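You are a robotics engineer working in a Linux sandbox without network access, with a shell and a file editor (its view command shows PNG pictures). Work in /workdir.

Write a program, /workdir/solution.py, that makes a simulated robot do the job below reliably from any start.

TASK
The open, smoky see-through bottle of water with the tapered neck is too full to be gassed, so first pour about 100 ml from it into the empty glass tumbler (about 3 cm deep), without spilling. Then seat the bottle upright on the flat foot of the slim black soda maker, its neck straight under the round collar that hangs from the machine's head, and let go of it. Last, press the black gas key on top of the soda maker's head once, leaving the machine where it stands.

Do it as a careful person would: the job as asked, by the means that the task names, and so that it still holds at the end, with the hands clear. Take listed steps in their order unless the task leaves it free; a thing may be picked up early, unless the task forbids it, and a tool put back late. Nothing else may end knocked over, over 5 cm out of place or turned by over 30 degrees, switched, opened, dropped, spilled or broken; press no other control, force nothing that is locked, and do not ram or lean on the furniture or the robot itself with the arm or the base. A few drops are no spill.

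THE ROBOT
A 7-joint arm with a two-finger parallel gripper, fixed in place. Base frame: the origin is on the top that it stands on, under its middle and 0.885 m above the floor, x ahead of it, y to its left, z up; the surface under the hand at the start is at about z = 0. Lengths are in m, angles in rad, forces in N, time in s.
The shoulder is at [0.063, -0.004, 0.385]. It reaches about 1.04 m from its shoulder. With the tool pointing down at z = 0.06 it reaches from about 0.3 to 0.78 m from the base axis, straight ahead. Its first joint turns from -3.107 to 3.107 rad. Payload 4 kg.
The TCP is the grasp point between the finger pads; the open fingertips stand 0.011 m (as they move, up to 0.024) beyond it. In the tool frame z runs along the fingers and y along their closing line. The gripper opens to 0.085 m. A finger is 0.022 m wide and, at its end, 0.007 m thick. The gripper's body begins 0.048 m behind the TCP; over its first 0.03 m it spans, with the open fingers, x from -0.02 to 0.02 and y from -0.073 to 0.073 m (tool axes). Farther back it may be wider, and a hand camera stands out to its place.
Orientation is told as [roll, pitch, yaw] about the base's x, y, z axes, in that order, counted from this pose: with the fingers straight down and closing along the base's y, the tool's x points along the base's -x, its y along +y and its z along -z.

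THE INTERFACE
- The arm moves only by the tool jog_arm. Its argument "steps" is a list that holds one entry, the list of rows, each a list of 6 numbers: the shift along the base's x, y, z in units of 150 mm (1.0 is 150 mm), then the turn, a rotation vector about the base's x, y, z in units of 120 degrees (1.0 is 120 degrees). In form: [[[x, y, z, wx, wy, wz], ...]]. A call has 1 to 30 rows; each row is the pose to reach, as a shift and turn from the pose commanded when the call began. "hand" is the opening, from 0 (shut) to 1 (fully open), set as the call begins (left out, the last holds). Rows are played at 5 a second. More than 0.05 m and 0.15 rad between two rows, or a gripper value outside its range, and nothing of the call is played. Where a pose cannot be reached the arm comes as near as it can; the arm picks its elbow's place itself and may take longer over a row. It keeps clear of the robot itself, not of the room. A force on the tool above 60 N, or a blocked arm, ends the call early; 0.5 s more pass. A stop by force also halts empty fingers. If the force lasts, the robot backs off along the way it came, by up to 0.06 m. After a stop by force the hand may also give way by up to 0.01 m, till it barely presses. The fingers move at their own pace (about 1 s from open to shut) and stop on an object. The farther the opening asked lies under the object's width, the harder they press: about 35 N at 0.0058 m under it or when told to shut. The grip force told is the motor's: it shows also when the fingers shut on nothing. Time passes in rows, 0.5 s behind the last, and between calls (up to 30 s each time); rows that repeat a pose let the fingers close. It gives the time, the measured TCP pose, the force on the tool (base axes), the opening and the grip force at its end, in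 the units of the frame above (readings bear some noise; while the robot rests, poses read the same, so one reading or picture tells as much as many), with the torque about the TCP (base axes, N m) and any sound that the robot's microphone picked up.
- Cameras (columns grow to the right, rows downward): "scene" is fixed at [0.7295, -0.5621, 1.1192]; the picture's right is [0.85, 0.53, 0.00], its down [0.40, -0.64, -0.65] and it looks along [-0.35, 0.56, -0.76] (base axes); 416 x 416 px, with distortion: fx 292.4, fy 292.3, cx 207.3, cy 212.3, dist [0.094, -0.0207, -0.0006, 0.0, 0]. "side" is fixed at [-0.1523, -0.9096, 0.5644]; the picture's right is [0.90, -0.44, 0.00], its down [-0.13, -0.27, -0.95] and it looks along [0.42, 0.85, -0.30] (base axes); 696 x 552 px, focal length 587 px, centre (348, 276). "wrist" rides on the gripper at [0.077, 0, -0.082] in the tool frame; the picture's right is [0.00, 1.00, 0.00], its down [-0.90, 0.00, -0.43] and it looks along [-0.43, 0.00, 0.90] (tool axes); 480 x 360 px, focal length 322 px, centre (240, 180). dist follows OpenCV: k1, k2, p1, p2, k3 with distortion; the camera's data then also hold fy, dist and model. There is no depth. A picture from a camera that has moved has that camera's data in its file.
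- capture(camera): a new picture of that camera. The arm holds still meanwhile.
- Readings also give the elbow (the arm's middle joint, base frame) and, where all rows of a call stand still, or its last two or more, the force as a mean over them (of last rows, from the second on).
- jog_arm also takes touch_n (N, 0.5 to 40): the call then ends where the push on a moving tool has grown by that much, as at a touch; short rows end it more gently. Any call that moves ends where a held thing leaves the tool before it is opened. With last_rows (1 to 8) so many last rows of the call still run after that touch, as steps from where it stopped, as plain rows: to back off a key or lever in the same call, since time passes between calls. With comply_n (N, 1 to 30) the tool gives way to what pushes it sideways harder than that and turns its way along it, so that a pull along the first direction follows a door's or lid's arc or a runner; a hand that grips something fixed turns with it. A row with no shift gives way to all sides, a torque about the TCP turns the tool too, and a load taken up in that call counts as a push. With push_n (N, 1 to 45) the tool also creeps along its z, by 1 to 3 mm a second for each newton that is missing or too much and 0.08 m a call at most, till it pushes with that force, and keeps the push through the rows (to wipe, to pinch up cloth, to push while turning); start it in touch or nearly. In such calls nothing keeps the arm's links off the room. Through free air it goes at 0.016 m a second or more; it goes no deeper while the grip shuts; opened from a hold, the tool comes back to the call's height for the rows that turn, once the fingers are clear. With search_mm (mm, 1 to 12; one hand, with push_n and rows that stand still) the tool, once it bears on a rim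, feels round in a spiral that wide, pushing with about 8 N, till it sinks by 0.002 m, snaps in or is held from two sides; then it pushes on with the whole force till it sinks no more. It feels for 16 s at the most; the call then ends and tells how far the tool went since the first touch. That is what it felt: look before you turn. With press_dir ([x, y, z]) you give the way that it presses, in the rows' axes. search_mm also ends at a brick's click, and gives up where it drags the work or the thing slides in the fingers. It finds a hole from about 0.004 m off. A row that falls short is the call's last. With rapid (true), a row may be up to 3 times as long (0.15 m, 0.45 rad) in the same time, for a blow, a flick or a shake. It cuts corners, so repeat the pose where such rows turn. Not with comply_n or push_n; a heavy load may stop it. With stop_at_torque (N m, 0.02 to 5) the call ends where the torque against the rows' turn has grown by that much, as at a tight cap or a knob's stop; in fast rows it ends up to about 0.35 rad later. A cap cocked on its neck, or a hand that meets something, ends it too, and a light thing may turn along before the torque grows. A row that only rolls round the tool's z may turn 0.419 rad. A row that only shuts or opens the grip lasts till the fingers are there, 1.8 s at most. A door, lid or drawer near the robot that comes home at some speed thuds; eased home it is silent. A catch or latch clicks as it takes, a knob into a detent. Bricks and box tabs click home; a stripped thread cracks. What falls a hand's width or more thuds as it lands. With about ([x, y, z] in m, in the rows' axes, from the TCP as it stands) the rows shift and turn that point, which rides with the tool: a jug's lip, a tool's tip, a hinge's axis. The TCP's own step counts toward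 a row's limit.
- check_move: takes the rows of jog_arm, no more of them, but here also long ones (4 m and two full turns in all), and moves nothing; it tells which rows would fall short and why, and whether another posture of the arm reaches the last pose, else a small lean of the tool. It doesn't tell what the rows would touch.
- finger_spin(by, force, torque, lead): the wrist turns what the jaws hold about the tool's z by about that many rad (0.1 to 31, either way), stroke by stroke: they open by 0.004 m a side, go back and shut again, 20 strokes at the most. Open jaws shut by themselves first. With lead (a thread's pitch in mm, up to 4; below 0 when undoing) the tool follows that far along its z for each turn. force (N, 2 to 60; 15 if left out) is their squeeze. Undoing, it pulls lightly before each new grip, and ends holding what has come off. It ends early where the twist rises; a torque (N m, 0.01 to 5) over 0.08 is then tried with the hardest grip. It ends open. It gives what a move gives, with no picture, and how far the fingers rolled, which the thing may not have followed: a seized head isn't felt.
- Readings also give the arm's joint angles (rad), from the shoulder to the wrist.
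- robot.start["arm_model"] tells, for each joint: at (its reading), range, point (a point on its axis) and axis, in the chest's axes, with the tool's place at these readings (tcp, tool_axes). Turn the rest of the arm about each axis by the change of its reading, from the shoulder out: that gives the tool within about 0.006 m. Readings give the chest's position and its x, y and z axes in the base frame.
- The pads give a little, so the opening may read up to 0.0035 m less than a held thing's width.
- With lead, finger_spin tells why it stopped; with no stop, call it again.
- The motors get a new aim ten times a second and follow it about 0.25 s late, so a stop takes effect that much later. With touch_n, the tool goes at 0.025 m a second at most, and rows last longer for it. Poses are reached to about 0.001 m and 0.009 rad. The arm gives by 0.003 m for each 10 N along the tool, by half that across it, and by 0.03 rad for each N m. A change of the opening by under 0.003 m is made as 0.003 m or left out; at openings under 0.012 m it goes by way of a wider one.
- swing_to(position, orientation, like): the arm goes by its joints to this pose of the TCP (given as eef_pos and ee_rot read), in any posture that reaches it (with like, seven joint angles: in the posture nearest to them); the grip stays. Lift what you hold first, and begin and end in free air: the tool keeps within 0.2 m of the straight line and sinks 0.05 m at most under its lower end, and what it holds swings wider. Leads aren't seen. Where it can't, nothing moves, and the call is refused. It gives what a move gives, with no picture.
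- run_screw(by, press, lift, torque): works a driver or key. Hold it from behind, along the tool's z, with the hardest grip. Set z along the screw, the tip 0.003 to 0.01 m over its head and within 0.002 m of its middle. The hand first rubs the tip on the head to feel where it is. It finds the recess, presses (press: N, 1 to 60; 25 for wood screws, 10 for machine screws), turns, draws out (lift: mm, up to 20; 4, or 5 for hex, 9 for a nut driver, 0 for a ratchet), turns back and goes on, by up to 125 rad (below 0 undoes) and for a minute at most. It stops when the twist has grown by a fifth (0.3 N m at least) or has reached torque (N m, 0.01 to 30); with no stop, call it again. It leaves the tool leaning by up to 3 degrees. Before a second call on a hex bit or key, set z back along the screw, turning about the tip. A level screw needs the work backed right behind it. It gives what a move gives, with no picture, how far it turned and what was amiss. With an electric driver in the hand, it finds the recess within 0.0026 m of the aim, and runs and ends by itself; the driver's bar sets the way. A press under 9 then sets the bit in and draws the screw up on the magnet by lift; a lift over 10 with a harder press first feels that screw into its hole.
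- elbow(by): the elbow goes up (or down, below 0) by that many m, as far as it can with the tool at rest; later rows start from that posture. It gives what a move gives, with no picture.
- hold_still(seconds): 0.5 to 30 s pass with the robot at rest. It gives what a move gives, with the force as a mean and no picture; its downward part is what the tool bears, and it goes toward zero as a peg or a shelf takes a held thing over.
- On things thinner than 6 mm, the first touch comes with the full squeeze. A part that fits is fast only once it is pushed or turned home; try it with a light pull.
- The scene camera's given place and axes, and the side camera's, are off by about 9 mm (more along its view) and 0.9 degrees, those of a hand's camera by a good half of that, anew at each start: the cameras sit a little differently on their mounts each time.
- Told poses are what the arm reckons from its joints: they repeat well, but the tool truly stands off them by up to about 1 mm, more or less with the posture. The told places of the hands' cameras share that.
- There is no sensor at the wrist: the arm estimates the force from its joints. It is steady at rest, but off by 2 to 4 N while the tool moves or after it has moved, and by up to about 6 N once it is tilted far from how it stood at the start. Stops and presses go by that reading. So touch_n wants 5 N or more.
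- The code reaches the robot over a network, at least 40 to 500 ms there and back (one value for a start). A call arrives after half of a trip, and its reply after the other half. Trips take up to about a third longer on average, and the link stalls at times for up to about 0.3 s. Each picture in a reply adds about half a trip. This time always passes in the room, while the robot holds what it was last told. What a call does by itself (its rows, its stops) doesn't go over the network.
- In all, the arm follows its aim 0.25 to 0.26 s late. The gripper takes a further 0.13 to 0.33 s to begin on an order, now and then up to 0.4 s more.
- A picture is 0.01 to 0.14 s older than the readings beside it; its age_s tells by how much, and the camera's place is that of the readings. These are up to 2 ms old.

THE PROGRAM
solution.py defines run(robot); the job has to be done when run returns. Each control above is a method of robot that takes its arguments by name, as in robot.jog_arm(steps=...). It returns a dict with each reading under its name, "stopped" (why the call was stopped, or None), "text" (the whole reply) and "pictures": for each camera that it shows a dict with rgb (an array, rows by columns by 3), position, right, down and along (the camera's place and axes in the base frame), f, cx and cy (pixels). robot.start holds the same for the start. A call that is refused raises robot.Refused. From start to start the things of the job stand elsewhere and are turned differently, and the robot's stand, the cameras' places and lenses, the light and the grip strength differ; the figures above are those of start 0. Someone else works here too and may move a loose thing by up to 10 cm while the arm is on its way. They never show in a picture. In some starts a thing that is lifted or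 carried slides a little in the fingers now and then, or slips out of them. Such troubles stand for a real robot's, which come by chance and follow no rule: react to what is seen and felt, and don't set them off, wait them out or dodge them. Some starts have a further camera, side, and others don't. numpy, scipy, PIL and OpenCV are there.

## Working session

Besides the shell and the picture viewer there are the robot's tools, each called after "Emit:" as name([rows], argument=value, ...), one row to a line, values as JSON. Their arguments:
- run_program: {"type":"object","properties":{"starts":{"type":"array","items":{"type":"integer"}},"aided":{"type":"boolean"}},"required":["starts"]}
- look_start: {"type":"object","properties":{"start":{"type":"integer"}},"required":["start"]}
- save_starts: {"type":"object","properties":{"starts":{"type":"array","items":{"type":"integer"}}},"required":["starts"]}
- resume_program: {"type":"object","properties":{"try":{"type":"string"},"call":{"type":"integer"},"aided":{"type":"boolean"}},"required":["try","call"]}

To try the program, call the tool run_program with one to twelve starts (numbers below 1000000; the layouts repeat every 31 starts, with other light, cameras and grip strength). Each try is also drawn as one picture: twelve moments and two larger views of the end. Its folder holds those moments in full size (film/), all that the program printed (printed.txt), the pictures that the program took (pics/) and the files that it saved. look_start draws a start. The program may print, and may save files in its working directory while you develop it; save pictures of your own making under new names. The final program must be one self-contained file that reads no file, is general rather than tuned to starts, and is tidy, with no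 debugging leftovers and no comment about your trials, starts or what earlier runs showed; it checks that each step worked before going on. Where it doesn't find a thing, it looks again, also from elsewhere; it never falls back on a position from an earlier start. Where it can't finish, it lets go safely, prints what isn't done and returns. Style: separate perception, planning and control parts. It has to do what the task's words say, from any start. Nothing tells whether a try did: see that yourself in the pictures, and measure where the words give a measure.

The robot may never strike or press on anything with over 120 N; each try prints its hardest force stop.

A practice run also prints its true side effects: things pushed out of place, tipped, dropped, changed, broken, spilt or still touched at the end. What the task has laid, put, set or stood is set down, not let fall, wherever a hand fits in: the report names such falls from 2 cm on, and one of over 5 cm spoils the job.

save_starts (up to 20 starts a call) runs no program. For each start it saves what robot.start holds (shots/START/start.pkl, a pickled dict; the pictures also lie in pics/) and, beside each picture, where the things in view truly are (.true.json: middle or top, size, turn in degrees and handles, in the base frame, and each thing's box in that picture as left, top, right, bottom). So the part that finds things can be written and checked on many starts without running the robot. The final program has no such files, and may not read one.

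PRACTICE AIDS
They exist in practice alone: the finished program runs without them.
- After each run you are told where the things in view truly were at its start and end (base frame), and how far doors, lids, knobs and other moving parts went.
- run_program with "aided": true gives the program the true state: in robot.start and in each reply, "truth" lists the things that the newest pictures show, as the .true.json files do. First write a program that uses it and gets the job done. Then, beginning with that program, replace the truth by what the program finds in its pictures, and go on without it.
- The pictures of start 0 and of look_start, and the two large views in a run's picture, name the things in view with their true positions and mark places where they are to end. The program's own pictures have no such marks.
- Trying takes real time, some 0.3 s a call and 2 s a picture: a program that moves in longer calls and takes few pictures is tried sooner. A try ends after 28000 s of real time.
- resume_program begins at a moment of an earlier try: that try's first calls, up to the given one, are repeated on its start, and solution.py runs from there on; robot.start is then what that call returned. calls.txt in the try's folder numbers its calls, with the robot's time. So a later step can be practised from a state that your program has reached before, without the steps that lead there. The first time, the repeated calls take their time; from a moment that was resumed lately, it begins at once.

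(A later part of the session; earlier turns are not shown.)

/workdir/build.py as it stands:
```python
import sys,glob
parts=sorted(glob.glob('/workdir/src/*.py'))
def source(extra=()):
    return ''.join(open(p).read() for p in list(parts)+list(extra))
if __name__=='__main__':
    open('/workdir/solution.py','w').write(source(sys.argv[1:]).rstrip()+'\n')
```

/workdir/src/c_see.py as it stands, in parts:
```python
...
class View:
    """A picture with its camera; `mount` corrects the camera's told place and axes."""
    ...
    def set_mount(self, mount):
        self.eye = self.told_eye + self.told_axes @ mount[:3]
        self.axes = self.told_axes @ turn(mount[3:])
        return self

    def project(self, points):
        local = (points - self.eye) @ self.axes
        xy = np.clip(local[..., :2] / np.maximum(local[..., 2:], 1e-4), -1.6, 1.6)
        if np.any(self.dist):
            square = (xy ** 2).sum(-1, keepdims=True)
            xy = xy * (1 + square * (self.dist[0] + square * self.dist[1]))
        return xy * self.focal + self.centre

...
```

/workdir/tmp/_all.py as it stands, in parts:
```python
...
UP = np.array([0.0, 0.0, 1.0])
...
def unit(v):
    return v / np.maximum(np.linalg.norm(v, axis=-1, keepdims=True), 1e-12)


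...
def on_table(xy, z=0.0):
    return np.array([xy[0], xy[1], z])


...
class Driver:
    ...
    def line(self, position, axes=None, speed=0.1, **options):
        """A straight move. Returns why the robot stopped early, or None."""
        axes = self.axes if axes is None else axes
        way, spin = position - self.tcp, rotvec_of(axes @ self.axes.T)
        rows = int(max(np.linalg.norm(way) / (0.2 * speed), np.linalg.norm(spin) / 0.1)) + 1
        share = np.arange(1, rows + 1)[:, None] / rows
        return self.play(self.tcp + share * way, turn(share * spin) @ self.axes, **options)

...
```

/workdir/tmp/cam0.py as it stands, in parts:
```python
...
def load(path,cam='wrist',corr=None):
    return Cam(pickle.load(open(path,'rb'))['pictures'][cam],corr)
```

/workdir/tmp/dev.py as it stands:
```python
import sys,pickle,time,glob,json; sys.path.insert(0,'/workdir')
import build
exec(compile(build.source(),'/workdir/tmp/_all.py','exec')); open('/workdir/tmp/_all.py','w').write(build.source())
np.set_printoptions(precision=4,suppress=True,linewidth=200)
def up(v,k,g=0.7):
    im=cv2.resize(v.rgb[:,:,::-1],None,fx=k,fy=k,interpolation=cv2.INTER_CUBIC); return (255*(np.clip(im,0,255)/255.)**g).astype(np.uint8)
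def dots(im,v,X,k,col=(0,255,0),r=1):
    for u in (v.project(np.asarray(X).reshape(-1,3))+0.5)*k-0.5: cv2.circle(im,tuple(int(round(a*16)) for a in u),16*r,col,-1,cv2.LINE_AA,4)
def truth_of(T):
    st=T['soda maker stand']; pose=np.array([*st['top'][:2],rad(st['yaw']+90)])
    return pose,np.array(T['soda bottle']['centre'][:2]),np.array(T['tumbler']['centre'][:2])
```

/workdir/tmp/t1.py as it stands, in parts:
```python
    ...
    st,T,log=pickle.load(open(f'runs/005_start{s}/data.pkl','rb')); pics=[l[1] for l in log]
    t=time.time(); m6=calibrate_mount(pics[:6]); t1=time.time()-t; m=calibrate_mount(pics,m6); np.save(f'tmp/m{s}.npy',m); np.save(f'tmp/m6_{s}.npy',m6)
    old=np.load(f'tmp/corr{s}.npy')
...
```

```bash
cd /workdir; cat src/a_head.py src/b_shapes.py src/c_see.py
```

```text
"""Pour about 100 ml from the soda bottle into the tumbler, seat the bottle in
the soda maker and press its gas key.

Parts: shapes (sizes of the things), perception (pictures to places and water
level), planning (places to collision-free motions) and control (the job).
Lengths are in m, angles in rad, volumes in ml.
"""
import itertools
import warnings
from dataclasses import dataclass, field, replace

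import cv2
import numpy as np
from scipy import ndimage
from scipy.optimize import brentq, least_squares
from scipy.spatial.transform import Rotation

rad = np.radians
UP = np.array([0.0, 0.0, 1.0])
TOOL_DOWN = np.diag([-1.0, 1.0, -1.0])


class Trouble(Exception):
    """A step did not work out."""


def unit(v):
    return v / np.maximum(np.linalg.norm(v, axis=-1, keepdims=True), 1e-12)


def wrap(angle):
    return (angle + np.pi) % (2 * np.pi) - np.pi


def turn(rotvec):
    return Rotation.from_rotvec(rotvec).as_matrix()


def rotvec_of(matrix):
    return Rotation.from_matrix(matrix).as_rotvec()


def heading(azimuth):
    """Level unit vectors."""
    return np.stack([np.cos(azimuth), np.sin(azimuth), np.zeros_like(azimuth, float)], -1)


def on_table(xy, z=0.0):
    return np.array([xy[0], xy[1], z])


def placed(points, pose):
    """Points of a thing's own frame in the base frame; pose is (x, y, yaw)."""
    return np.asarray(points, float) @ turn(pose[2] * UP).T + on_table(pose)


def tool_axes(azimuth, pitch, roll=0.0):
    """Tool axes with the fingers toward azimuth, pitched down, the camera on top at roll 0."""
    azimuth, pitch, roll = np.broadcast_arrays(azimuth, pitch, roll)
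    ahead, c, s = heading(azimuth), np.cos(pitch)[..., None], np.sin(pitch)[..., None]
    z, top = c * ahead - s * UP, s * ahead + c * UP
    x = np.cos(roll)[..., None] * top + np.sin(roll)[..., None] * np.cross(z, top)
    return np.stack([x, np.cross(z, x), z], -1)


# ---------------------------------------------------------------------------
# Shapes
# ---------------------------------------------------------------------------

BOTTLE_HEIGHT = 0.222
BOTTLE_PROFILE = np.array([(0.0, 0.0375), (0.14, 0.0375), (0.195, 0.015), (BOTTLE_HEIGHT, 0.015)])
TUMBLER_RADIUS, TUMBLER_HEIGHT = 0.04, 0.092
CANISTER_RADIUS, CANISTER_HEIGHT = 0.05, 0.22

# The soda maker's frame: origin on the table under the collar, x into the machine.
FOOT_TOP, COLLAR_BOTTOM = 0.016, 0.248
KEY_TOP = np.array([0.025, 0.0, 0.345])


def bottle_radius(z):
    return np.interp(z, *BOTTLE_PROFILE.T)


def block(x, y, z, pose=(0.0, 0.0, 0.0)):
    """A box by its spans in a thing's frame, as (x, y, yaw, half x, half y, rounding, bottom, top)."""
    middle = placed([np.mean(x), np.mean(y), 0.0], pose)
    return (*middle[:2], pose[2], np.ptp(x) / 2, np.ptp(y) / 2, 0.0, *z)


def post(xy, radius, z):
    """An upright cylinder, in the same form as a block."""
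    return (xy[0], xy[1], 0.0, 0.0, 0.0, radius, *z)


def soda_maker_solids(pose):
    return [block((-0.06, 0.15), (-0.048, 0.048), (0.0, FOOT_TOP), pose),
            block((0.055, 0.15), (-0.058, 0.05), (0.0, 0.335), pose),
            block((0.095, 0.135), (-0.04, 0.04), (0.335, 0.38), pose),
            block((-0.03, 0.1), (-0.03, 0.03), (0.29, 0.335), pose),
            post(pose, 0.028, (COLLAR_BOTTOM, 0.29))]


def appliance_solids(pose):
    """The ice maker with its lid's tab, the coffee machine and the socket block.

    They make up one drinks station, whose frame is that of the soda maker's bay.
    """
    return [block((-0.12, 0.14), (0.072, 0.472), (0.0, 0.42), pose),
            block((-0.025, 0.045), (0.05, 0.072), (0.4, 0.415), pose),
            block((-0.355, -0.09), (0.47, 0.665), (0.0, 0.36), pose),
            block((-0.388, -0.336), (0.22, 0.425), (0.0, 0.122), pose),
            block((-0.336, -0.1), (0.34, 0.47), (0.0, 0.11), pose)]


def bottle_solids(xy):
    return [post(xy, bottle_radius(z), (0.0, top))
            for z, top in ((0.0, 0.155), (0.155, 0.175), (0.175, 0.195), (0.195, BOTTLE_HEIGHT))]


STAND_SOLIDS = [block((-0.087, 0.132), (-0.128, 0.222), (0.0, 0.1)),
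                post((-0.048, 0.17), 0.032, (0.0, 0.7)),
                block((-0.17, 0.03), (0.105, 0.235), (0.68, 0.88))]
BASE_COLUMN = [post((0.06, 0.0), 0.05, (0.0, 0.31)), post((0.06, 0.0), 0.08, (0.31, 0.44))]
UNSEEN_SOLIDS = [block((0.2, 2.0), (-2.0, 2.0), (0.0, 0.43), (0.06, 0.0, k * np.pi / 2)) for k in range(4)]

# Balls that cover the arm, as (share of the link's length, radius).
UPPER_ARM = [(0.3, 0.06), (0.45, 0.05), (0.6, 0.055), (0.75, 0.065), (0.88, 0.072), (1.0, 0.075)]
FOREARM = [(0.18, 0.068), (0.36, 0.056), (0.54, 0.048), (0.7, 0.052), (0.85, 0.058), (1.0, 0.06)]
FULL_OPENING = 0.085
CAMERA_PLACE, CAMERA_DIP = np.array([0.077, 0.0, -0.082]), rad(25.5)


def hand_balls(opening):
    """Balls (x, y, z, radius) in the tool frame that cover the hand at this opening."""
    inward = (FULL_OPENING - opening) / 2
    forward = np.sqrt(0.0666 ** 2 - (0.055 - inward) ** 2) - 0.0375
    balls = [(0, 0, -0.26, 0.052), (0, 0, -0.22, 0.044), (0, 0, -0.185, 0.042), (0, 0, -0.15, 0.042),
             (0, 0, -0.115, 0.04), (0, 0.018, -0.07, 0.024), (0, -0.018, -0.07, 0.024),
             (0.055, 0.03, -0.155, 0.026), (0.055, -0.03, -0.155, 0.026),
             (0.052, 0, -0.115, 0.014), (0.082, 0, -0.094, 0.022),
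             (-0.047, 0, -0.12, 0.022), (-0.047, 0, -0.097, 0.022)]
    for side in (-1, 1):
        balls += [(0, side * 0.058, -0.082, 0.017), (0, side * (0.062 - inward / 2), -0.06, 0.016)]
        for x in (-0.007, 0.007):
            balls += [(x, side * (0.066 - inward), -0.039 + forward, 0.01),
                      (x * 0.7, side * (0.048 - inward), -0.018 + forward, 0.008),
                      (x * 0.7, side * (0.046 - inward), 0.004 + forward, 0.008)]
    return np.array(balls, float)


# ---------------------------------------------------------------------------
# Perception
# ---------------------------------------------------------------------------

def sample(image, uv):
    """The image's values at pixel places of any shape."""
    flat = np.clip(np.nan_to_num(uv.reshape(-1, 2)), -9, 9999).astype(np.float32)
    padded = np.vstack([flat, np.zeros((-len(flat) % 1000 or 1000, 2), np.float32)]).reshape(-1, 1000, 2)
    values = cv2.remap(image, padded, None, cv2.INTER_LINEAR, borderMode=cv2.BORDER_REPLICATE)
    return values.ravel()[:len(flat)].reshape(uv.shape[:-1])


def blur(image, sigma):
    return cv2.GaussianBlur(np.asarray(image, np.float32), (0, 0), sigma)


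class View:
    """A picture with its camera; `mount` corrects the camera's told place and axes."""

    def __init__(self, picture, on_hand=True):
        self.rgb = blur(picture["rgb"], 0.6)
        self.grey = self.rgb.mean(2) + 8.0
        self.told_eye = np.array(picture["position"], float)
        self.told_axes = turn(rotvec_of(np.column_stack([picture[k] for k in ("right", "down", "along")])))
        self.focal = np.array([picture["f"], picture.get("fy", picture["f"])])
        self.centre = np.array([picture["cx"], picture["cy"]]) - 0.5
        self.dist = picture.get("dist", np.zeros(5))
        self.clear = np.zeros(self.grey.shape, np.float32)
        self.clear[3:-3, 3:-3] = 1
        if on_hand:
            height, width = self.grey.shape
            self.clear[int(0.6 * height):, :int(0.32 * width)] = 0
            self.clear[int(0.6 * height):, int(0.68 * width):] = 0
        self.set_mount(np.zeros(6))

    def set_mount(self, mount):
        self.eye = self.told_eye + self.told_axes @ mount[:3]
        self.axes = self.told_axes @ turn(mount[3:])
        return self

    def project(self, points):
        local = (points - self.eye) @ self.axes
        xy = np.clip(local[..., :2] / np.maximum(local[..., 2:], 1e-4), -1.6, 1.6)
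        if np.any(self.dist):
            square = (xy ** 2).sum(-1, keepdims=True)
            xy = xy * (1 + square * (self.dist[0] + square * self.dist[1]))
        return xy * self.focal + self.centre

    def on_plane(self, uv, z=0.0):
        """Where pixels of a camera without distortion lie on a level plane."""
        rays = np.c_[(uv - self.centre) / self.focal, np.ones(len(uv))] @ self.axes.T
        return self.eye + rays * (z - self.eye[2]) / rays[:, 2:]

    def shows(self, points, solids=()):
        """Which points lie in the picture, behind neither the fingers nor one of the solids."""
        shown = (sample(self.clear, self.project(points)) > 0.99) & ((points - self.eye) @ self.axes[:, 2] > 0.02)
        if len(solids) and shown.any():
            share = np.linspace(0.02, 0.98, 50)[:, None, None]
            shown[shown] = (distance_to(solids, self.eye + share * (points[shown] - self.eye)) > 0.003).all(0)
        return shown


def table_grid(step, z=0.0):
    """Points of a level plane over all that the arm can reach, rows along y."""
    x, y = np.meshgrid(np.arange(-0.7, 1.25, step), np.arange(-1.15, 1.15, step))
    return np.dstack([x, y, np.full(x.shape, z)])


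def match_edges(view, points, normals, reach, line=False, image=None):
    """Looks across an outline for steps from dark to light, or for a thin dark line.

    Gives the pixel found for each point, the outline's normal there and the contrast.
    """
    uv = view.project(points)
    across = unit(view.project(points + 1e-4 * normals) - uv)
    along = across[:, ::-1] * [1, -1]
    steps = np.arange(-reach - 2, reach + 2.1, 0.5)
    spots = uv[:, None] + steps[:, None] * across[:, None]
    image = view.grey if image is None else image
    profile = sum(sample(image, spots + side * along[:, None]) for side in (-1, 0, 1)) / 3
    if line:
        response = np.minimum(profile[:, :-8], profile[:, 8:]) - profile[:, 4:-4]
        response = ndimage.gaussian_filter1d(response, 1.0, axis=1)
    else:
        response = profile[:, 6:-2] - profile[:, 2:-6]
    steps, rows = steps[4:-4], np.arange(len(uv))
    best = np.clip((response * np.exp(-0.5 * (steps / reach) ** 2)).argmax(1), 1, len(steps) - 2)
    before, peak, after = (response[rows, best + k] for k in (-1, 0, 1))
    shift = steps[best] + 0.5 * np.clip(0.5 * (before - after) / np.minimum(before - 2 * peak + after, -1e-6), -1, 1)
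    contrast = np.where(peak >= 0.9 * np.maximum(before, after), peak / profile[rows, best + 4], 0.0)
    return uv + shift[:, None] * across, across, contrast


# Outlines. Each takes poses (n, 2 or 3) and the camera's place, and gives points
# (n, m, 3), their outward normals and which of them are on the outline from there.

def sight_normals(points, tangents, outward, eye):
    normals = unit(np.cross(tangents, points - eye))
    return normals * np.sign((normals * outward).sum(-1, keepdims=True))


def circle_outline(poses, eye, radius, z, degrees):
    """Part of a level circle; 0 degrees is the side toward the camera."""
    toward = np.arctan2(eye[1] - poses[:, 1:2], eye[0] - poses[:, :1])
    outward = heading(toward + rad(degrees))
    points = np.c_[poses[:, :2], np.full(len(poses), z)][:, None] + radius * outward
    return points, sight_normals(points, np.cross(UP, outward), outward, eye), np.ones(outward.shape[:2], bool)


def side_outline(poses, eye, z, radius, slope):
    """The two flanks of an upright round thing."""
    z, radius, slope = (np.tile(v, 2) for v in np.broadcast_arrays(z, radius, slope))
    dx, dy = eye[0] - poses[:, :1], eye[1] - poses[:, 1:2]
    cosine = (radius + slope * (eye[2] - z)) / np.hypot(dx, dy)
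    outward = heading(np.arctan2(dy, dx) + np.repeat([1, -1], len(z) // 2) * np.arccos(np.clip(cosine, -1, 1)))
    points = np.c_[poses[:, :2], np.zeros(len(poses))][:, None] + radius[:, None] * outward + z[:, None] * UP
    return points, unit(outward - slope[:, None] * UP), np.abs(cosine) < 0.9


def box_outline(poses, eye, x, y, z, rounding, sides, count=10):
    """The level edges of a rounded box that bound it in the picture, on its "front", "left" or "right"."""
    points, tangents, outward = [], [], []
    share = np.linspace(0.08, 0.92, count)
    local_eye = (eye - on_table(poses[0])) @ turn(poses[0, 2] * UP)
    for side in sides:
        axis, sign = {"front": (0, -1), "right": (1, -1), "left": (1, 1)}[side]
        face, span = (x, y)[axis][(sign + 1) // 2], (y, x)[axis]
        edge = np.empty((count, 3))
        edge[:, axis], edge[:, 1 - axis] = face - sign * rounding, span[0] + share * np.ptp(span)
        edge[:, 2] = z[0] + rounding if sign * (local_eye[axis] - face) > 0 else z[1] - rounding
        points.append(edge)
        tangents.append(np.tile(np.eye(3)[1 - axis], (count, 1)))
        outward.append(np.tile(sign * np.eye(3)[axis], (count, 1)))
    spin = turn(poses[:, 2:] * UP).transpose(0, 2, 1)
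    points = np.vstack(points) @ spin + np.c_[poses[:, :2], np.zeros(len(poses))][:, None]
    normals = sight_normals(points, np.vstack(tangents) @ spin, np.vstack(outward) @ spin, eye)
    return points + rounding * normals, normals, np.ones(points.shape[:2], bool)


def joined(*outlines):
    return tuple(np.concatenate(parts, 1) for parts in zip(*outlines))


def bottle_outline(poses, eye):
    z = np.r_[np.linspace(0.01, 0.12, 9), np.linspace(0.138, 0.18, 5), np.linspace(0.195, 0.217, 4)]
    slope = (bottle_radius(z + 0.001) - bottle_radius(z - 0.001)) / 0.002
    return joined(side_outline(poses, eye, z, bottle_radius(z), slope),
                  circle_outline(poses, eye, bottle_radius(0.0), 0.0, np.linspace(-60, 60, 7)),
                  circle_outline(poses, eye, bottle_radius(1.0), BOTTLE_HEIGHT, np.linspace(125, 235, 5)))


def tumbler_outline(poses, eye):
    return circle_outline(poses, eye, TUMBLER_RADIUS - 0.001, TUMBLER_HEIGHT, np.arange(0, 360, 10))


def canister_outline(poses, eye):
    return joined(side_outline(poses, eye, np.linspace(0.01, 0.19, 10), CANISTER_RADIUS - 0.002, 0.0),
                  circle_outline(poses, eye, CANISTER_RADIUS - 0.002, 0.0, np.linspace(-60, 60, 9)),
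                  circle_outline(poses, eye, CANISTER_RADIUS, CANISTER_HEIGHT, np.linspace(120, 240, 9)))


def soda_maker_outline(poses, eye):
    return joined(box_outline(poses, eye, (-0.06, 0.04), (-0.0475, 0.0475), (0.0, FOOT_TOP), 0.005,
                              ("front", "left", "right"), 14),
                  box_outline(poses, eye, (-0.025, 0.07), (-0.03, 0.03), (0.29, 0.335), 0.008, ("left", "right")))


def outline_scores(views, outline, poses, width, solids=()):
    """How much darker than its surroundings the thing would be at each of the poses, from 0 to 1."""
    total, count = np.zeros(len(poses)), np.zeros(len(poses))
    for view in views:
        light = np.log(blur(view.grey, 1.0))
        for part in np.array_split(np.arange(len(poses)), len(poses) // 4000 + 1):
            points, normals, used = outline(poses[part], view.eye)
            used &= view.shows(points, solids)
            step = (sample(light, view.project(points + width * normals))
                    - sample(light, view.project(points - width * normals)))
            total[part] += (np.clip(step / 0.5, -1, 1) * used).sum(1)
            count[part] += used.sum(1)
    return total / (count + 0.4 * points.shape[1])


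def fit_outline(views, outline, pose, solids=(), line=False, reaches=(10, 5, 3, 2)):
    """Refines a pose on the edges in the views. Also gives the share of the outline that was found."""
    start, spread = np.array(pose, float), np.array([0.02, 0.02, 0.1])[:len(pose)]
    pose = start

    def misses(guess):
        gaps = [((view.project(outline(guess[None], view.eye)[0][0, used]) - found) * across).sum(1)
                for view, used, found, across in matches]
        return np.concatenate(gaps + [0.3 * (guess - start) / spread])

    for reach in reaches:
        matches, expected = [], 0
        for view in views:
            points, normals, used = (part[0] for part in outline(pose[None], view.eye))
            used = np.flatnonzero(used & view.shows(points, solids))
            if len(used):
                found, across, contrast = match_edges(view, points[used], normals[used], reach, line)
                good = contrast > 0.05
                matches.append((view, used[good], found[good], across[good]))
                expected += len(used)
        fit = least_squares(misses, pose, loss="cauchy", f_scale=max(0.5, reach / 5), x_scale=spread)
        pose = fit.x
    return pose, (np.abs(fit.fun[:-len(pose)]) < 1.2).sum() / max(expected, 15)


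# The hand camera's mount.

FINGER_EDGES = [((-0.006, 0.0427, 0.0105), (0.004, 0.0427, 0.0105), (0, -1, 0)),
                ((-0.011, 0.0427, -0.018), (-0.011, 0.0427, 0.002), (0, -1, 0)),
                ((0.0095, 0.0435, 0.0075), (0.0095, 0.0475, 0.0075), (1, 0, 1))]


def finger_view(pictures):
    """The mean of the pictures, in which only the open fingers stay sharp, as a view in the tool's frame."""
    axes = turn([0.0, -CAMERA_DIP, 0.0]) @ turn([0.0, 0.0, np.pi / 2])
    view = View(dict(pictures[0], rgb=np.mean([picture["rgb"] for picture in pictures], 0),
                     position=CAMERA_PLACE, right=axes[:, 0], down=axes[:, 1], along=axes[:, 2]))
    view.grey = np.maximum(view.rgb[..., 0] - view.rgb[..., 2], 0) + 20
    points, normals = [], []
    for mirror in ([1, 1, 1], [1, -1, 1]):
        for a, b, outward in np.array(FINGER_EDGES) * mirror:
            points.append(np.linspace(a, b, 6))
            normals.append(sight_normals(points[-1], b - a, outward, view.eye))
    return view, np.vstack(points), np.vstack(normals)


def table_picture(view, grid):
    """The table's grain as seen from straight above, and where the view shows it."""
    uv = view.project(grid)
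    wooden = (view.rgb[..., 0] - view.rgb[..., 2] > 0.4 * view.grey) & (view.grey > 60)
    shown = view.shows(grid) & (sample(np.float32(wooden), uv) > 0.5) & (np.linalg.norm(grid - view.eye, axis=2) < 1)
    light = sample(np.log(view.grey), uv)
    grain = np.clip(128 + 600 * (blur(light, 0.8) - blur(light, 6)), 0, 255)
    return np.uint8(grain), cv2.erode(np.uint8(shown), np.ones((15, 15)))


def table_tracks(views, gate, levels, step=0.002):
    """Pixels that show the same spot of the table in two views."""
    grid = table_grid(step)
    pictures, tracks = [table_picture(view, grid) for view in views], []
    flow = dict(winSize=(21, 21), maxLevel=levels)
    for (one, (a, shown_a)), (other, (b, shown_b)) in itertools.combinations(zip(views, pictures), 2):
        both = shown_a & shown_b
        spots = cv2.goodFeaturesToTrack(a, 40, 0.08, 10, mask=both, blockSize=9) if both.sum() > 500 else None
        if spots is None:
            continue
        there, found, _ = cv2.calcOpticalFlowPyrLK(a, b, spots, None, **flow)
        back, found_back, _ = cv2.calcOpticalFlowPyrLK(b, a, there, None, **flow)
        good = ((found & found_back > 0) & (np.linalg.norm(back - spots, axis=2) < 0.3)
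                & (np.linalg.norm(there - spots, axis=2) < gate))[:, 0]
        if good.sum() > 3:
            places = [grid[0, 0] + step * np.c_[uv[good, 0], np.zeros(good.sum())] for uv in (spots, there)]
            tracks.append((one, one.project(places[0]), other, other.project(places[1])))
    return tracks


def calibrate_mount(pictures, mount=None):
    """How the hand's camera truly sits, from the table's grain and the open fingers' edges."""
    views = [View(picture) for picture in pictures]
    fingers, points, normals = finger_view(pictures)
    spread = np.repeat([0.005, 0.008], 3)

    def misses(guess):
        for view in views + [fingers]:
            view.set_mount(guess)
        gaps = [(one.on_plane(a) - other.on_plane(b))[:, :2].ravel() / 0.0008 for one, a, other, b in tracks]
        edges = ((fingers.project(points) - found) * across).sum(1) * (contrast > 0.15) / (0.25 * reach)
        return np.concatenate(gaps + [edges, guess / spread])

    stages = [(14, 2, 40), (4, 1, 10), (2, 0, 3)] if mount is None else [(3, 0, 5), (2, 0, 3)]
    mount = np.zeros(6) if mount is None else mount
    for gate, levels, reach in stages:
        for view in views + [fingers]:
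            view.set_mount(mount)
        tracks = table_tracks(views, gate, levels)
        found, across, contrast = match_edges(fingers, points, normals, reach)
        for loss in ("soft_l1", "cauchy"):
            mount = least_squares(misses, mount, loss=loss, x_scale=spread).x
    return mount
```

```bash
cd /workdir; cat src/d_plan.py src/e_motion.py tmp/collect.py
```

```text
# ---------------------------------------------------------------------------
# Planning
# ---------------------------------------------------------------------------

class Arm:
    """Kinematics, for many postures at once."""

    def __init__(self, start):
        model, chest = start["arm_model"], np.array(start["chest position"])
        self.at = np.array(model["at"])
        self.low, self.high = np.array(model["range"]).T
        self.points = np.array(model["point"]) + chest
        self.axes = unit(np.array(model["axis"]))
        self.tcp = np.array(model["tcp"]) + chest
        self.tool = turn(rotvec_of(np.array(model["tool_axes"]).T))
        self.cross = np.cross(np.eye(3), self.axes[:, None])

    def forward(self, q):
        """The TCP, the tool's axes, and a point and the direction of each joint's axis."""
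        change = np.atleast_2d(q) - self.at
        count = len(change)
        rot, shift = np.tile(np.eye(3), (count, 1, 1)), np.zeros((count, 3))
        points, axes = np.empty((count, 7, 3)), np.empty((count, 7, 3))
        for i, cross in enumerate(self.cross):
            points[:, i], axes[:, i] = rot @ self.points[i] + shift, rot @ self.axes[i]
            angle = change[:, i, None, None]
            rot = rot @ (np.eye(3) + np.sin(angle) * cross + (1 - np.cos(angle)) * (cross @ cross))
            shift = points[:, i] - rot @ self.points[i]
        return rot @ self.tcp + shift, rot @ self.tool, points, axes

    def follow(self, q, position, axes, rounds=3):
        """Reaches poses by the least joint motion, as the robot's own jog does."""
        q = np.atleast_2d(q)
        for _ in range(rounds):
            tcp, tool, points, joints = self.forward(q)
            jacobian = np.concatenate([np.cross(joints, tcp[:, None] - points), joints], 2)
            error = np.concatenate([position - tcp, rotvec_of(axes @ tool.transpose(0, 2, 1))], 1)
            gram = jacobian.transpose(0, 2, 1) @ jacobian + 1e-4 * np.eye(6)
            step = (jacobian @ np.linalg.solve(gram, error[..., None]))[..., 0]
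            q = q + step * np.minimum(1.0, 0.5 / (np.abs(step).max(1, keepdims=True) + 1e-9))
        return q, np.linalg.norm(error, axis=1) < 2e-3

    def solve(self, position, axes, rng, tries):
        """Postures for each of the poses, and the number of the pose that each one reaches."""
        which = np.repeat(np.arange(len(position)), tries)
        wrist = position[which] - 0.31 * axes[which, :, 2]
        seeds = rng.normal([0, 0.7, 0, 1.7, 0, 0, 0], [0, 0.4, 0.9, 0.3, 1.0, 0.9, 1.0], (len(which), 7))
        seeds[:, 0] = np.arctan2(wrist[:, 1], wrist[:, 0] - self.points[0, 0]) + 0.7 * seeds[:, 2]
        q, reached = self.follow(seeds, position[which], axes[which], rounds=18)
        q = wrap(q)
        good = reached & (self.room(q) > 0.12)
        return q[good], which[good]

    def room(self, q):
        """How far the joints are from their ends; the straight elbow counts as one."""
        ends = np.minimum(q - self.low, self.high - q)
        return np.minimum(ends.min(-1), q[..., 3] - 0.25)


def distance_to(solids, points):
    """Signed distance from each point to the nearest of the solids."""
    x, y, z = (points[..., i].astype(np.float32) for i in range(3))
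    nearest = np.full(x.shape, 9.0, np.float32)
    for cx, cy, yaw, half_x, half_y, rounding, bottom, top in np.array(solids, np.float32).reshape(-1, 8):
        dx, dy = x - cx, y - cy
        a = np.abs(dx * np.cos(yaw) + dy * np.sin(yaw)) - half_x
        b = np.abs(dy * np.cos(yaw) - dx * np.sin(yaw)) - half_y
        level = np.hypot(np.maximum(a, 0), np.maximum(b, 0)) + np.minimum(np.maximum(a, b), 0) - rounding
        height = np.maximum(bottom - z, z - top)
        outside = np.hypot(np.maximum(level, 0), np.maximum(height, 0))
        nearest = np.minimum(nearest, outside + np.minimum(np.maximum(level, height), 0))
    return nearest


@dataclass
class Space:
    """What a motion has to keep clear of.

    `near` solids are those that the hand and its load are meant to come close to:
    they count in full for the arm only.
    """
    arm: Arm
    solids: list
    opening: float = FULL_OPENING
    load: np.ndarray = field(default_factory=lambda: np.zeros((0, 4)))
    near: list = field(default_factory=list)

    def hand_clearance(self, tcp, tool, shoulder_to_elbow=None):
        hand = hand_balls(self.opening)
        balls = np.vstack([hand, self.load])
        centres = tcp[:, None] + balls[:, :3] @ tool.transpose(0, 2, 1)
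        gap = distance_to(self.solids + STAND_SOLIDS + BASE_COLUMN, centres)
        gap[:, :len(hand)] = np.minimum(gap[:, :len(hand)], centres[:, :len(hand), 2])
        if shoulder_to_elbow is not None:
            a, b = shoulder_to_elbow[:, :1], shoulder_to_elbow[:, 1:]
            share = np.clip(((centres - a) * (b - a)).sum(2) / ((b - a) ** 2).sum(2), 0, 1)
            gap = np.minimum(gap, np.linalg.norm(centres - a - share[..., None] * (b - a), axis=2) - 0.062)
        return (gap - balls[:, 3]).min(1)

    def clearance(self, q):
        """The least gap of each posture; the arm's own gaps count 0.015 m less than the hand's."""
        tcp, tool, points, _ = self.arm.forward(q)
        gaps = [self.hand_clearance(tcp, tool, points[:, [1, 3]])]
        for a, b, balls, own in ((1, 3, UPPER_ARM, []), (3, 5, FOREARM, BASE_COLUMN)):
            share, radius = np.array(balls).T
            centres = points[:, a, None] + share[:, None] * (points[:, b] - points[:, a])[:, None]
            gap = distance_to(self.solids + self.near + STAND_SOLIDS + own, centres)
            gaps.append((np.minimum(gap, centres[..., 2]) - radius).min(1) - 0.015)
        return np.min(gaps, 0)


def joint_line(a, b, step=0.04):
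    return np.linspace(a, b, int(np.abs(b - a).max() / step) + 2)


def joint_route(space, start, goal, rng, margin=0.035):
    """Postures that lead from start to goal by straight, free joint motions, or None."""
    at_start, at_goal = space.clearance(np.array([start, goal]))

    def free(a, b):
        line = joint_line(a, b)
        wanted = np.minimum(margin, np.minimum(at_start - 0.004 + 0.04 * np.abs(line - start).max(1),
                                               at_goal - 0.004 + 0.04 * np.abs(line - goal).max(1)))
        return bool((space.clearance(line) > wanted).all())

    def grow(tree, toward, reach):
        nearest = int(np.argmin([np.linalg.norm(node - toward) for node, _ in tree]))
        way = toward - tree[nearest][0]
        node = tree[nearest][0] + way * min(1.0, reach / (np.linalg.norm(way) + 1e-9))
        if not free(tree[nearest][0], node):
            return None
        tree.append((node, nearest))
        return node

    def branch(tree):
        nodes, index = [], len(tree) - 1
        while index is not None:
            nodes.append(tree[index][0])
            index = tree[index][1]
        return nodes

    if free(start, goal):
        return [start, goal]
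    trees = [[(start, None)], [(goal, None)]]
    for round_ in range(1500):
        one, other = trees[round_ % 2], trees[1 - round_ % 2]
        sample = start + rng.random() * (goal - start) + rng.normal(0, 0.4 + round_ / 700, 7)
        node = grow(one, np.clip(sample, space.arm.low + 0.15, space.arm.high - 0.15), 0.7)
        if node is not None and grow(other, node, np.inf) is not None:
            break
    else:
        return None
    route = branch(trees[0])[::-1] + branch(trees[1])[1:]
    for _ in range(40):
        dense = np.vstack([joint_line(a, b, 0.2)[:-1] for a, b in zip(route, route[1:])] + [goal])
        corners = [k for k, q in enumerate(dense) if any(np.array_equal(q, node) for node in route)]
        i, j = np.sort(rng.choice(len(dense), 2, replace=False))
        if any(i < k < j for k in corners) and free(dense[i], dense[j]):
            route = [dense[k] for k in sorted({i, j, *corners}) if not i < k < j]
    return route


def swing_stops(arm, route):
    """Cuts a route into swings so short that the robot takes each one straight."""
    def pieces(a, b):
        tcp = arm.forward(np.linspace(a, b, 9))[0]
        bow = np.linalg.norm(tcp - np.linspace(tcp[0], tcp[-1], 9), axis=1).max()
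        sag = min(tcp[0, 2], tcp[-1, 2]) - tcp[:, 2].min()
        if bow < 0.08 and sag < 0.02 and np.abs(b - a).max() < 1.6:
            return [b]
        return pieces(a, (a + b) / 2) + pieces((a + b) / 2, b)
    return [stop for a, b in zip(route, route[1:]) for stop in pieces(a, b)]


def camera_poses(target, azimuths, dips, distances):
    """Tool poses from which the hand's camera looks at the target."""
    azimuth, dip, distance = np.array(list(itertools.product(azimuths, dips, distances))).T
    axes = tool_axes(azimuth, dip - CAMERA_DIP)
    return target - distance[:, None] * tool_axes(azimuth, dip)[..., 2] - axes @ CAMERA_PLACE, axes


def route_to_any(space, start, position, axes, rng, cost=0.0, margin=0.03):
    """A route to the handiest of these tool poses, and that pose's number."""
    q, which = space.arm.solve(position, axes, rng, max(6, 200 // len(position)))
    near, reached = space.arm.follow(np.tile(start, (len(position), 1)), position, axes, rounds=25)
    reached &= space.arm.room(near) > 0.12
    q, which = np.vstack([q, near[reached]]), np.r_[which, np.flatnonzero(reached)]
    if len(q):
        gap = space.clearance(q)
        price = (np.broadcast_to(cost, len(position))[which] + 0.15 * np.linalg.norm(q - start, axis=1)
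                 + 0.1 * np.abs(q[:, [2, 4, 6]]).sum(1) - 10 * np.minimum(gap, 0.07)
                 - 2 * np.minimum(space.arm.room(q), 0.35))
        for k in [k for k in np.argsort(price) if gap[k] > margin][:3]:
            route = joint_route(space, start, q[k], rng)
            if route is not None:
                return route, which[k]
    raise Trouble("no free way to that pose")


# ---------------------------------------------------------------------------
# Control: single motions
# ---------------------------------------------------------------------------

class Driver:
    """Sends motions to the robot and keeps its newest readings."""

    def __init__(self, robot):
        self.robot, self.arm, self.reading = robot, Arm(robot.start), robot.start

    @property
    def q(self):
        return np.array(self.reading["joint angles"])

    @property
    def tcp(self):
        return np.array(self.reading["eef_pos"])

    @property
    def axes(self):
        return Rotation.from_euler("xyz", self.reading["ee_rot"]).as_matrix() @ TOOL_DOWN

    @property
    def opening(self):
        return self.reading["opening"]

    @property
    def force(self):
        return np.array(self.reading.get("mean force", self.reading["contact_force"]))

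    def _call(self, control, **arguments):
        try:
            self.reading = control(**arguments)
        except self.robot.Refused as refusal:
            raise Trouble(f"the robot refused a motion ({refusal})") from None
        return self.reading["stopped"]

    def swing(self, route):
        for q in swing_stops(self.arm, route):
            tcp, tool = (part[0] for part in self.arm.forward(q)[:2])
            with warnings.catch_warnings():
                warnings.simplefilter("ignore")
                angles = Rotation.from_matrix(tool @ TOOL_DOWN).as_euler("xyz")
            stop = self._call(self.robot.swing_to, position=tcp.tolist(), orientation=angles.tolist(),
                              like=q.tolist())
            if stop:
                raise Trouble(f"a swing was stopped ({stop})")

    def play(self, position, axes, **options):
        """Plays poses as rows. Returns why the robot stopped early, or None."""
        for first in range(0, len(position), 30):
            shifts = (position[first:first + 30] - self.tcp) / 0.15
            turns = rotvec_of(axes[first:first + 30] @ self.axes.T) / rad(120)
            stop = self._call(self.robot.jog_arm, steps=[np.hstack([shifts, turns]).tolist()], **options)
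            if stop:
                return stop
        return None

    def line(self, position, axes=None, speed=0.1, **options):
        """A straight move. Returns why the robot stopped early, or None."""
        axes = self.axes if axes is None else axes
        way, spin = position - self.tcp, rotvec_of(axes @ self.axes.T)
        rows = int(max(np.linalg.norm(way) / (0.2 * speed), np.linalg.norm(spin) / 0.1)) + 1
        share = np.arange(1, rows + 1)[:, None] / rows
        return self.play(self.tcp + share * way, turn(share * spin) @ self.axes, **options)

    def set_opening(self, width):
        self._call(self.robot.jog_arm, steps=[[[0.0] * 6]], hand=float(np.clip(width / FULL_OPENING, 0, 1)))

    def wait(self, seconds):
        self._call(self.robot.hold_still, seconds=seconds)

    def picture(self, camera="wrist"):
        return self.robot.capture(camera=camera)["pictures"][camera]


import pickle,time
def survey_poses(azimuth, pitch, roll):
    reach=0.40 if pitch>45 else 0.5
    r=np.array([reach,reach+0.05,reach+0.1])
    return np.array([0.06,0,0.56])+r[:,None]*heading(rad(azimuth)), np.tile(tool_axes(rad(azimuth),rad(pitch),rad(roll)),(3,1,1)), 3*(r-reach)
def run(robot):
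    np.set_printoptions(precision=3,suppress=True,linewidth=200)
    d=Driver(robot); rng=np.random.default_rng(0); log=[]
    T={t['name']:t for t in robot.start['truth']}
    def go(space,pos,axes,tag,cost=0.):
        t=time.process_time()
        try:
            route,k=route_to_any(space,d.q,pos,axes,rng,cost); t=time.process_time()-t
            d.swing(route)
        except Trouble as e:
            print(tag,'TROUBLE',e); return
        print(tag,k,len(route),'cpu %.1f'%t,'q',d.q,'dev %.2f'%np.abs(d.q-route[-1]).max(),'clock',d.reading['clock'])
        log.append((tag,d.picture(),d.tcp,d.axes))
    sp=Space(d.arm,UNSEEN_SOLIDS)
    for a,p,r in [(75,55,0),(55,30,0),(40,55,25),(15,30,0),(5,55,-25),(-40,55,0)]:
        pos,axes,c=survey_poses(a,p,r); go(sp,pos,axes,'survey',c)
    st=T['soda maker stand']; pose=np.array([*st['top'][:2],rad(st['yaw']+90)]); bo=T['soda bottle']['centre']; tu=T['tumbler']['centre']
    sp=Space(d.arm,soda_maker_solids(pose)+appliance_solids(pose)+bottle_solids(bo)+[post(tu,0.04,(0,0.092)),post(placed([0.005,-0.11,0],pose),0.05,(0,0.22))])
    allaz=rad(np.arange(-180,180,15.))
    go(sp,*camera_poses(on_table(tu,0.07),allaz,rad([60,70]),[0.27,0.33]),'tumbler')
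    go(sp,*camera_poses(on_table(tu,0.05),allaz,rad([35,40]),[0.22,0.27]),'tumbler_low')
    go(sp,*camera_poses(on_table(bo,0.11),allaz,rad([45,50]),[0.27,0.32]),'bottle')
    go(sp,*camera_poses(on_table(bo,0.11),allaz,rad([25,30]),[0.25,0.3]),'bottle_low')
    go(sp,*camera_poses(on_table(pose,0.14),pose[2]+rad([0,5,10,15]),rad([40,45,50]),[0.36,0.42]),'maker')
    go(sp,*camera_poses(on_table(pose,0.17),pose[2]+rad([0,5,10,15]),rad([62,70]),[0.4,0.45]),'maker_top')
    pickle.dump((robot.start,T,log),open('data.pkl','wb'))
```

```bash
cd /workdir; cat > tmp/s1.py <<'EOF'
exec(open('/workdir/tmp/dev.py').read())
s=int(sys.argv[1])
start,T,log=pickle.load(open(f'runs/005_start{s}/data.pkl','rb'))
ims=[l[1]['rgb'][:,:,::-1] for l in log]
while len(ims)<12: ims.append(ims[0]*0)
im=np.vstack([np.hstack(ims[i*4:i*4+4]) for i in range(3)])
cv2.imwrite('tmp/v.png',im)
print([l[0] for l in log]); print(T)
EOF
python tmp/s1.py 0
```

```text
['survey', 'survey', 'survey', 'survey', 'survey', 'survey', 'tumbler', 'tumbler_low', 'bottle', 'bottle_low', 'maker', 'maker_top']
{'soda bottle': {'name': 'soda bottle', 'centre': [0.334, -0.013, 0.111], 'size': [0.076, 0.074, 0.222], 'yaw': -90.0, 'tilt': 0, 'foot_top_z': [0.0, 0.222]}, 'tumbler': {'name': 'tumbler', 'centre': [0.215, -0.318, 0.046], 'size': [0.08, 0.078, 0.092], 'yaw': 178.0, 'tilt': 0, 'foot_top_z': [0.0, 0.092]}, 'soda maker stand': {'name': 'soda maker stand', 'top': [0.733, 0.151, 0.016], 'size': [0.09, 0.09], 'yaw': -45.0}, 'soda maker gas key': {'name': 'soda maker gas key', 'centre': [0.751, 0.168, 0.34], 'handles': [[0.751, 0.168, 0.345]], 'moves': 'slides', 'axis': [0.0, 0.0, -1.0], 'now': -0.0, 'shut_open': [0.0, 0.004]}, 'ice maker ice key': {'name': 'ice maker ice key', 'centre': [0.421, 0.407, 0.416], 'handles':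 [[0.421, 0.407, 0.42]], 'moves': 'slides', 'axis': [0.0, 0.0, -1.0], 'now': -0.0, 'shut_open': [0.0, 0.004]}, 'ice maker lid': {'name': 'ice maker lid', 'centre': [0.603, 0.295, 0.407], 'handles': [[0.697, 0.202, 0.407]], 'moves': 'turns', 'axis': [-0.71, -0.71, 0.0], 'pivot': [0.515, 0.383, 0.412], 'now': -0.0, 'shut_open': [0.0, 100.0]}, 'coffee machine lid': {'name': 'coffee machine lid', 'centre': [0.168, 0.387, 0.346], 'handles': [[0.262, 0.481, 0.345]], 'moves': 'turns', 'axis': [0.71, -0.71, 0.0], 'pivot': [0.087, 0.306, 0.338], 'now': -0.0, 'shut_open': [0.0, 100.0]}}
```

View /workdir/tmp/v.png

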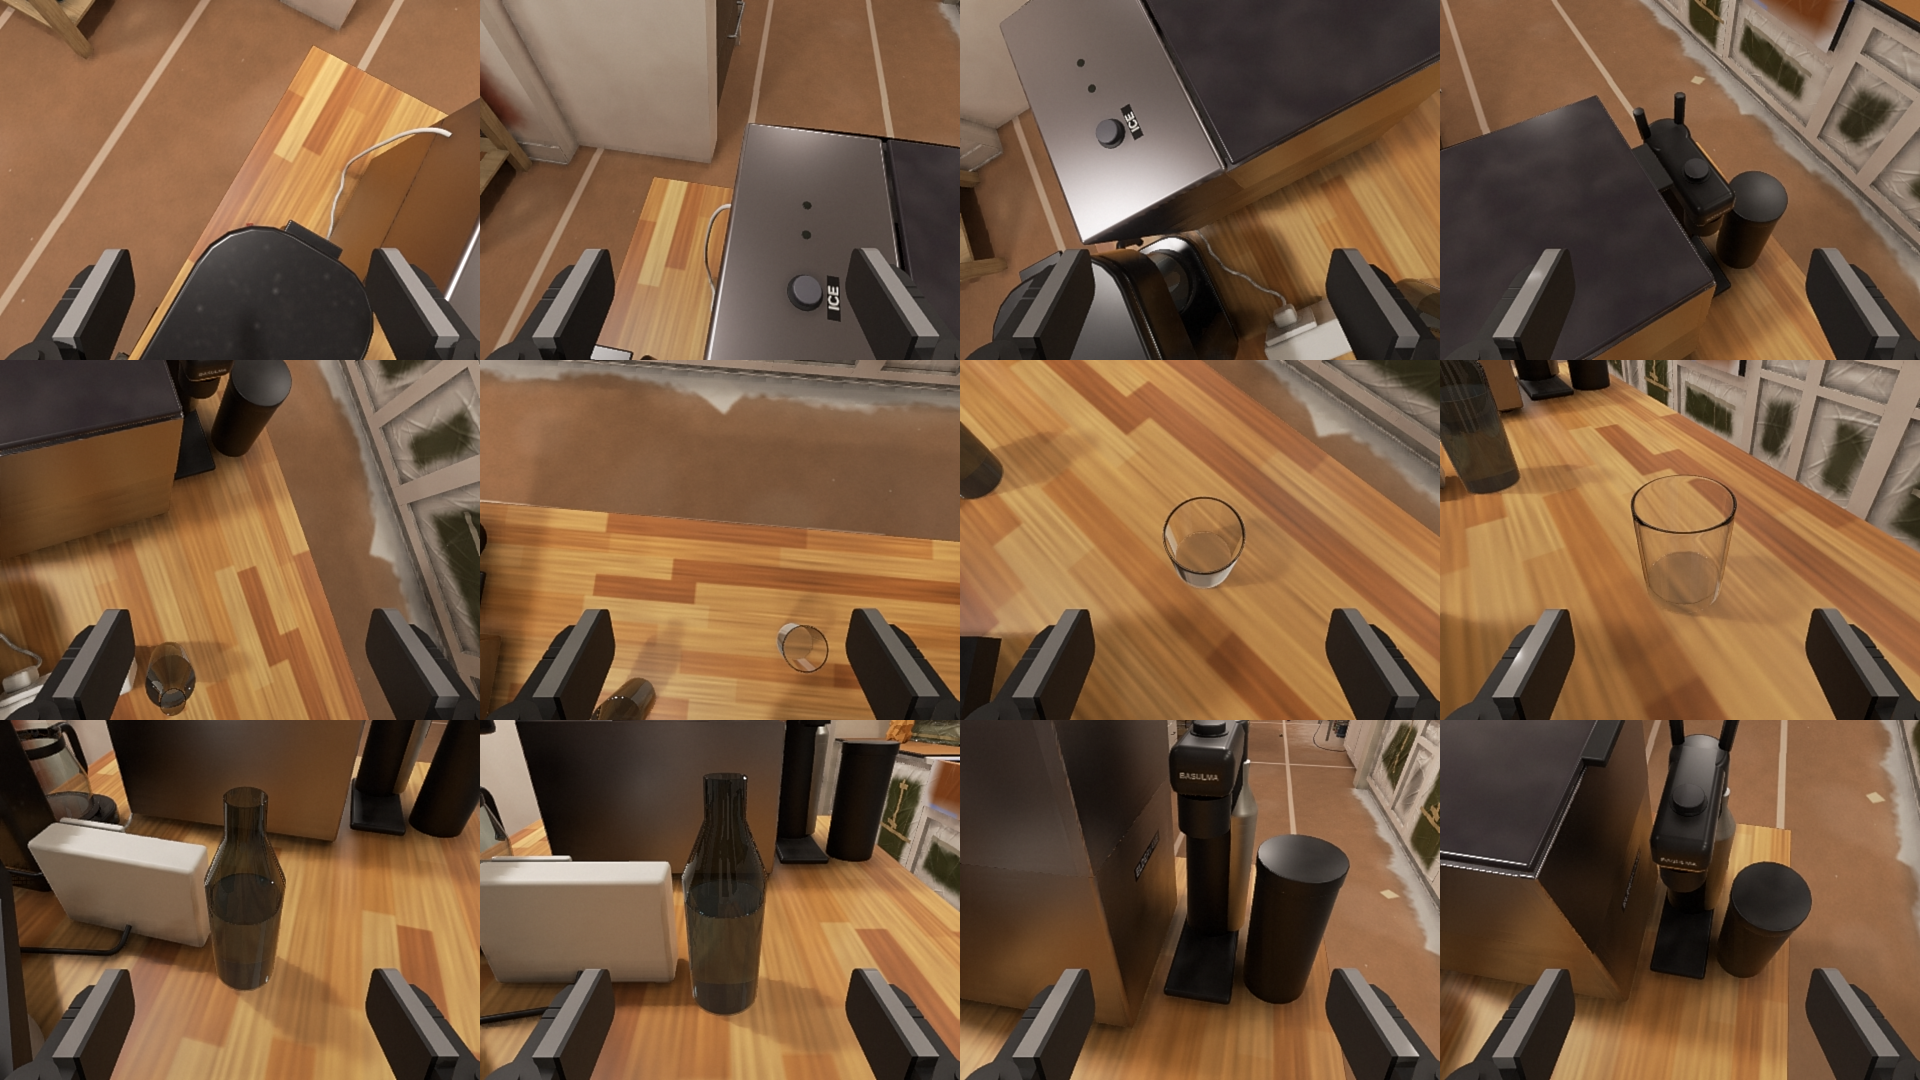

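```bash
cd /workdir; cat > tmp/s2.py <<'EOF'
exec(open('/workdir/tmp/dev.py').read())
# rectify the bottle's flanks: image over (z, radius) along tangent lines
out=[]
for s in [0,2,3,5,6,8,11,14]:
    start,T,log=pickle.load(open(f'runs/005_start{s}/data.pkl','rb'))
    m=np.load(f'tmp/m{s}.npy'); pose,bo,tu=truth_of(T)
    for tag,pic,tcp,ax in log:
        if tag=='bottle_low':
            v=View(pic).set_mount(m)
            v.rgb=np.float32(pic['rgb'])
            d=unit(on_table(bo)-on_table(v.eye)); side=np.cross(d,UP)
            zz,yy=np.meshgrid(np.arange(0.24,-0.02,-0.00025),np.arange(-0.05,0.05,0.00025),indexing='ij')
            P=on_table(bo)+yy[...,None]*side+zz[...,None]*UP
            uv=v.project(P).astype(np.float32)
            im=cv2.remap(v.rgb,uv,None,cv2.INTER_CUBIC)[:,:,::-1]
            im=(255*(np.clip(im,0,255)/255)**0.55).astype(np.uint8).copy()
            for z in np.arange(0,0.24,0.01):
                r=int((0.24-z)/0.00025); cv2.line(im,(0,r),(12,r),(0,255,0),1); cv2.putText(im,'%d'%round(z*1000),(14,r+4),0,0.4,(0,255,0))
            out.append(im); print(s,v.eye[2],np.linalg.norm(v.eye[:2]-bo))
cv2.imwrite('tmp/v.png',np.hstack(out[:5]))
EOF
python tmp/s2.py
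```

```text
0 0.2609955923469302 0.2575452592581498
2 0.23359698520416344 0.21096816239226315
3 0.261839866991391 0.2643956735495669
5 0.23138398523092663 0.2073874512249215
6 0.23128422708963012 0.22038005912147418
8 0.26092876703669815 0.2569904813494822
11 0.2557676370209105 0.2578335301807173
14 0.2614391329147261 0.25267826152865996
```

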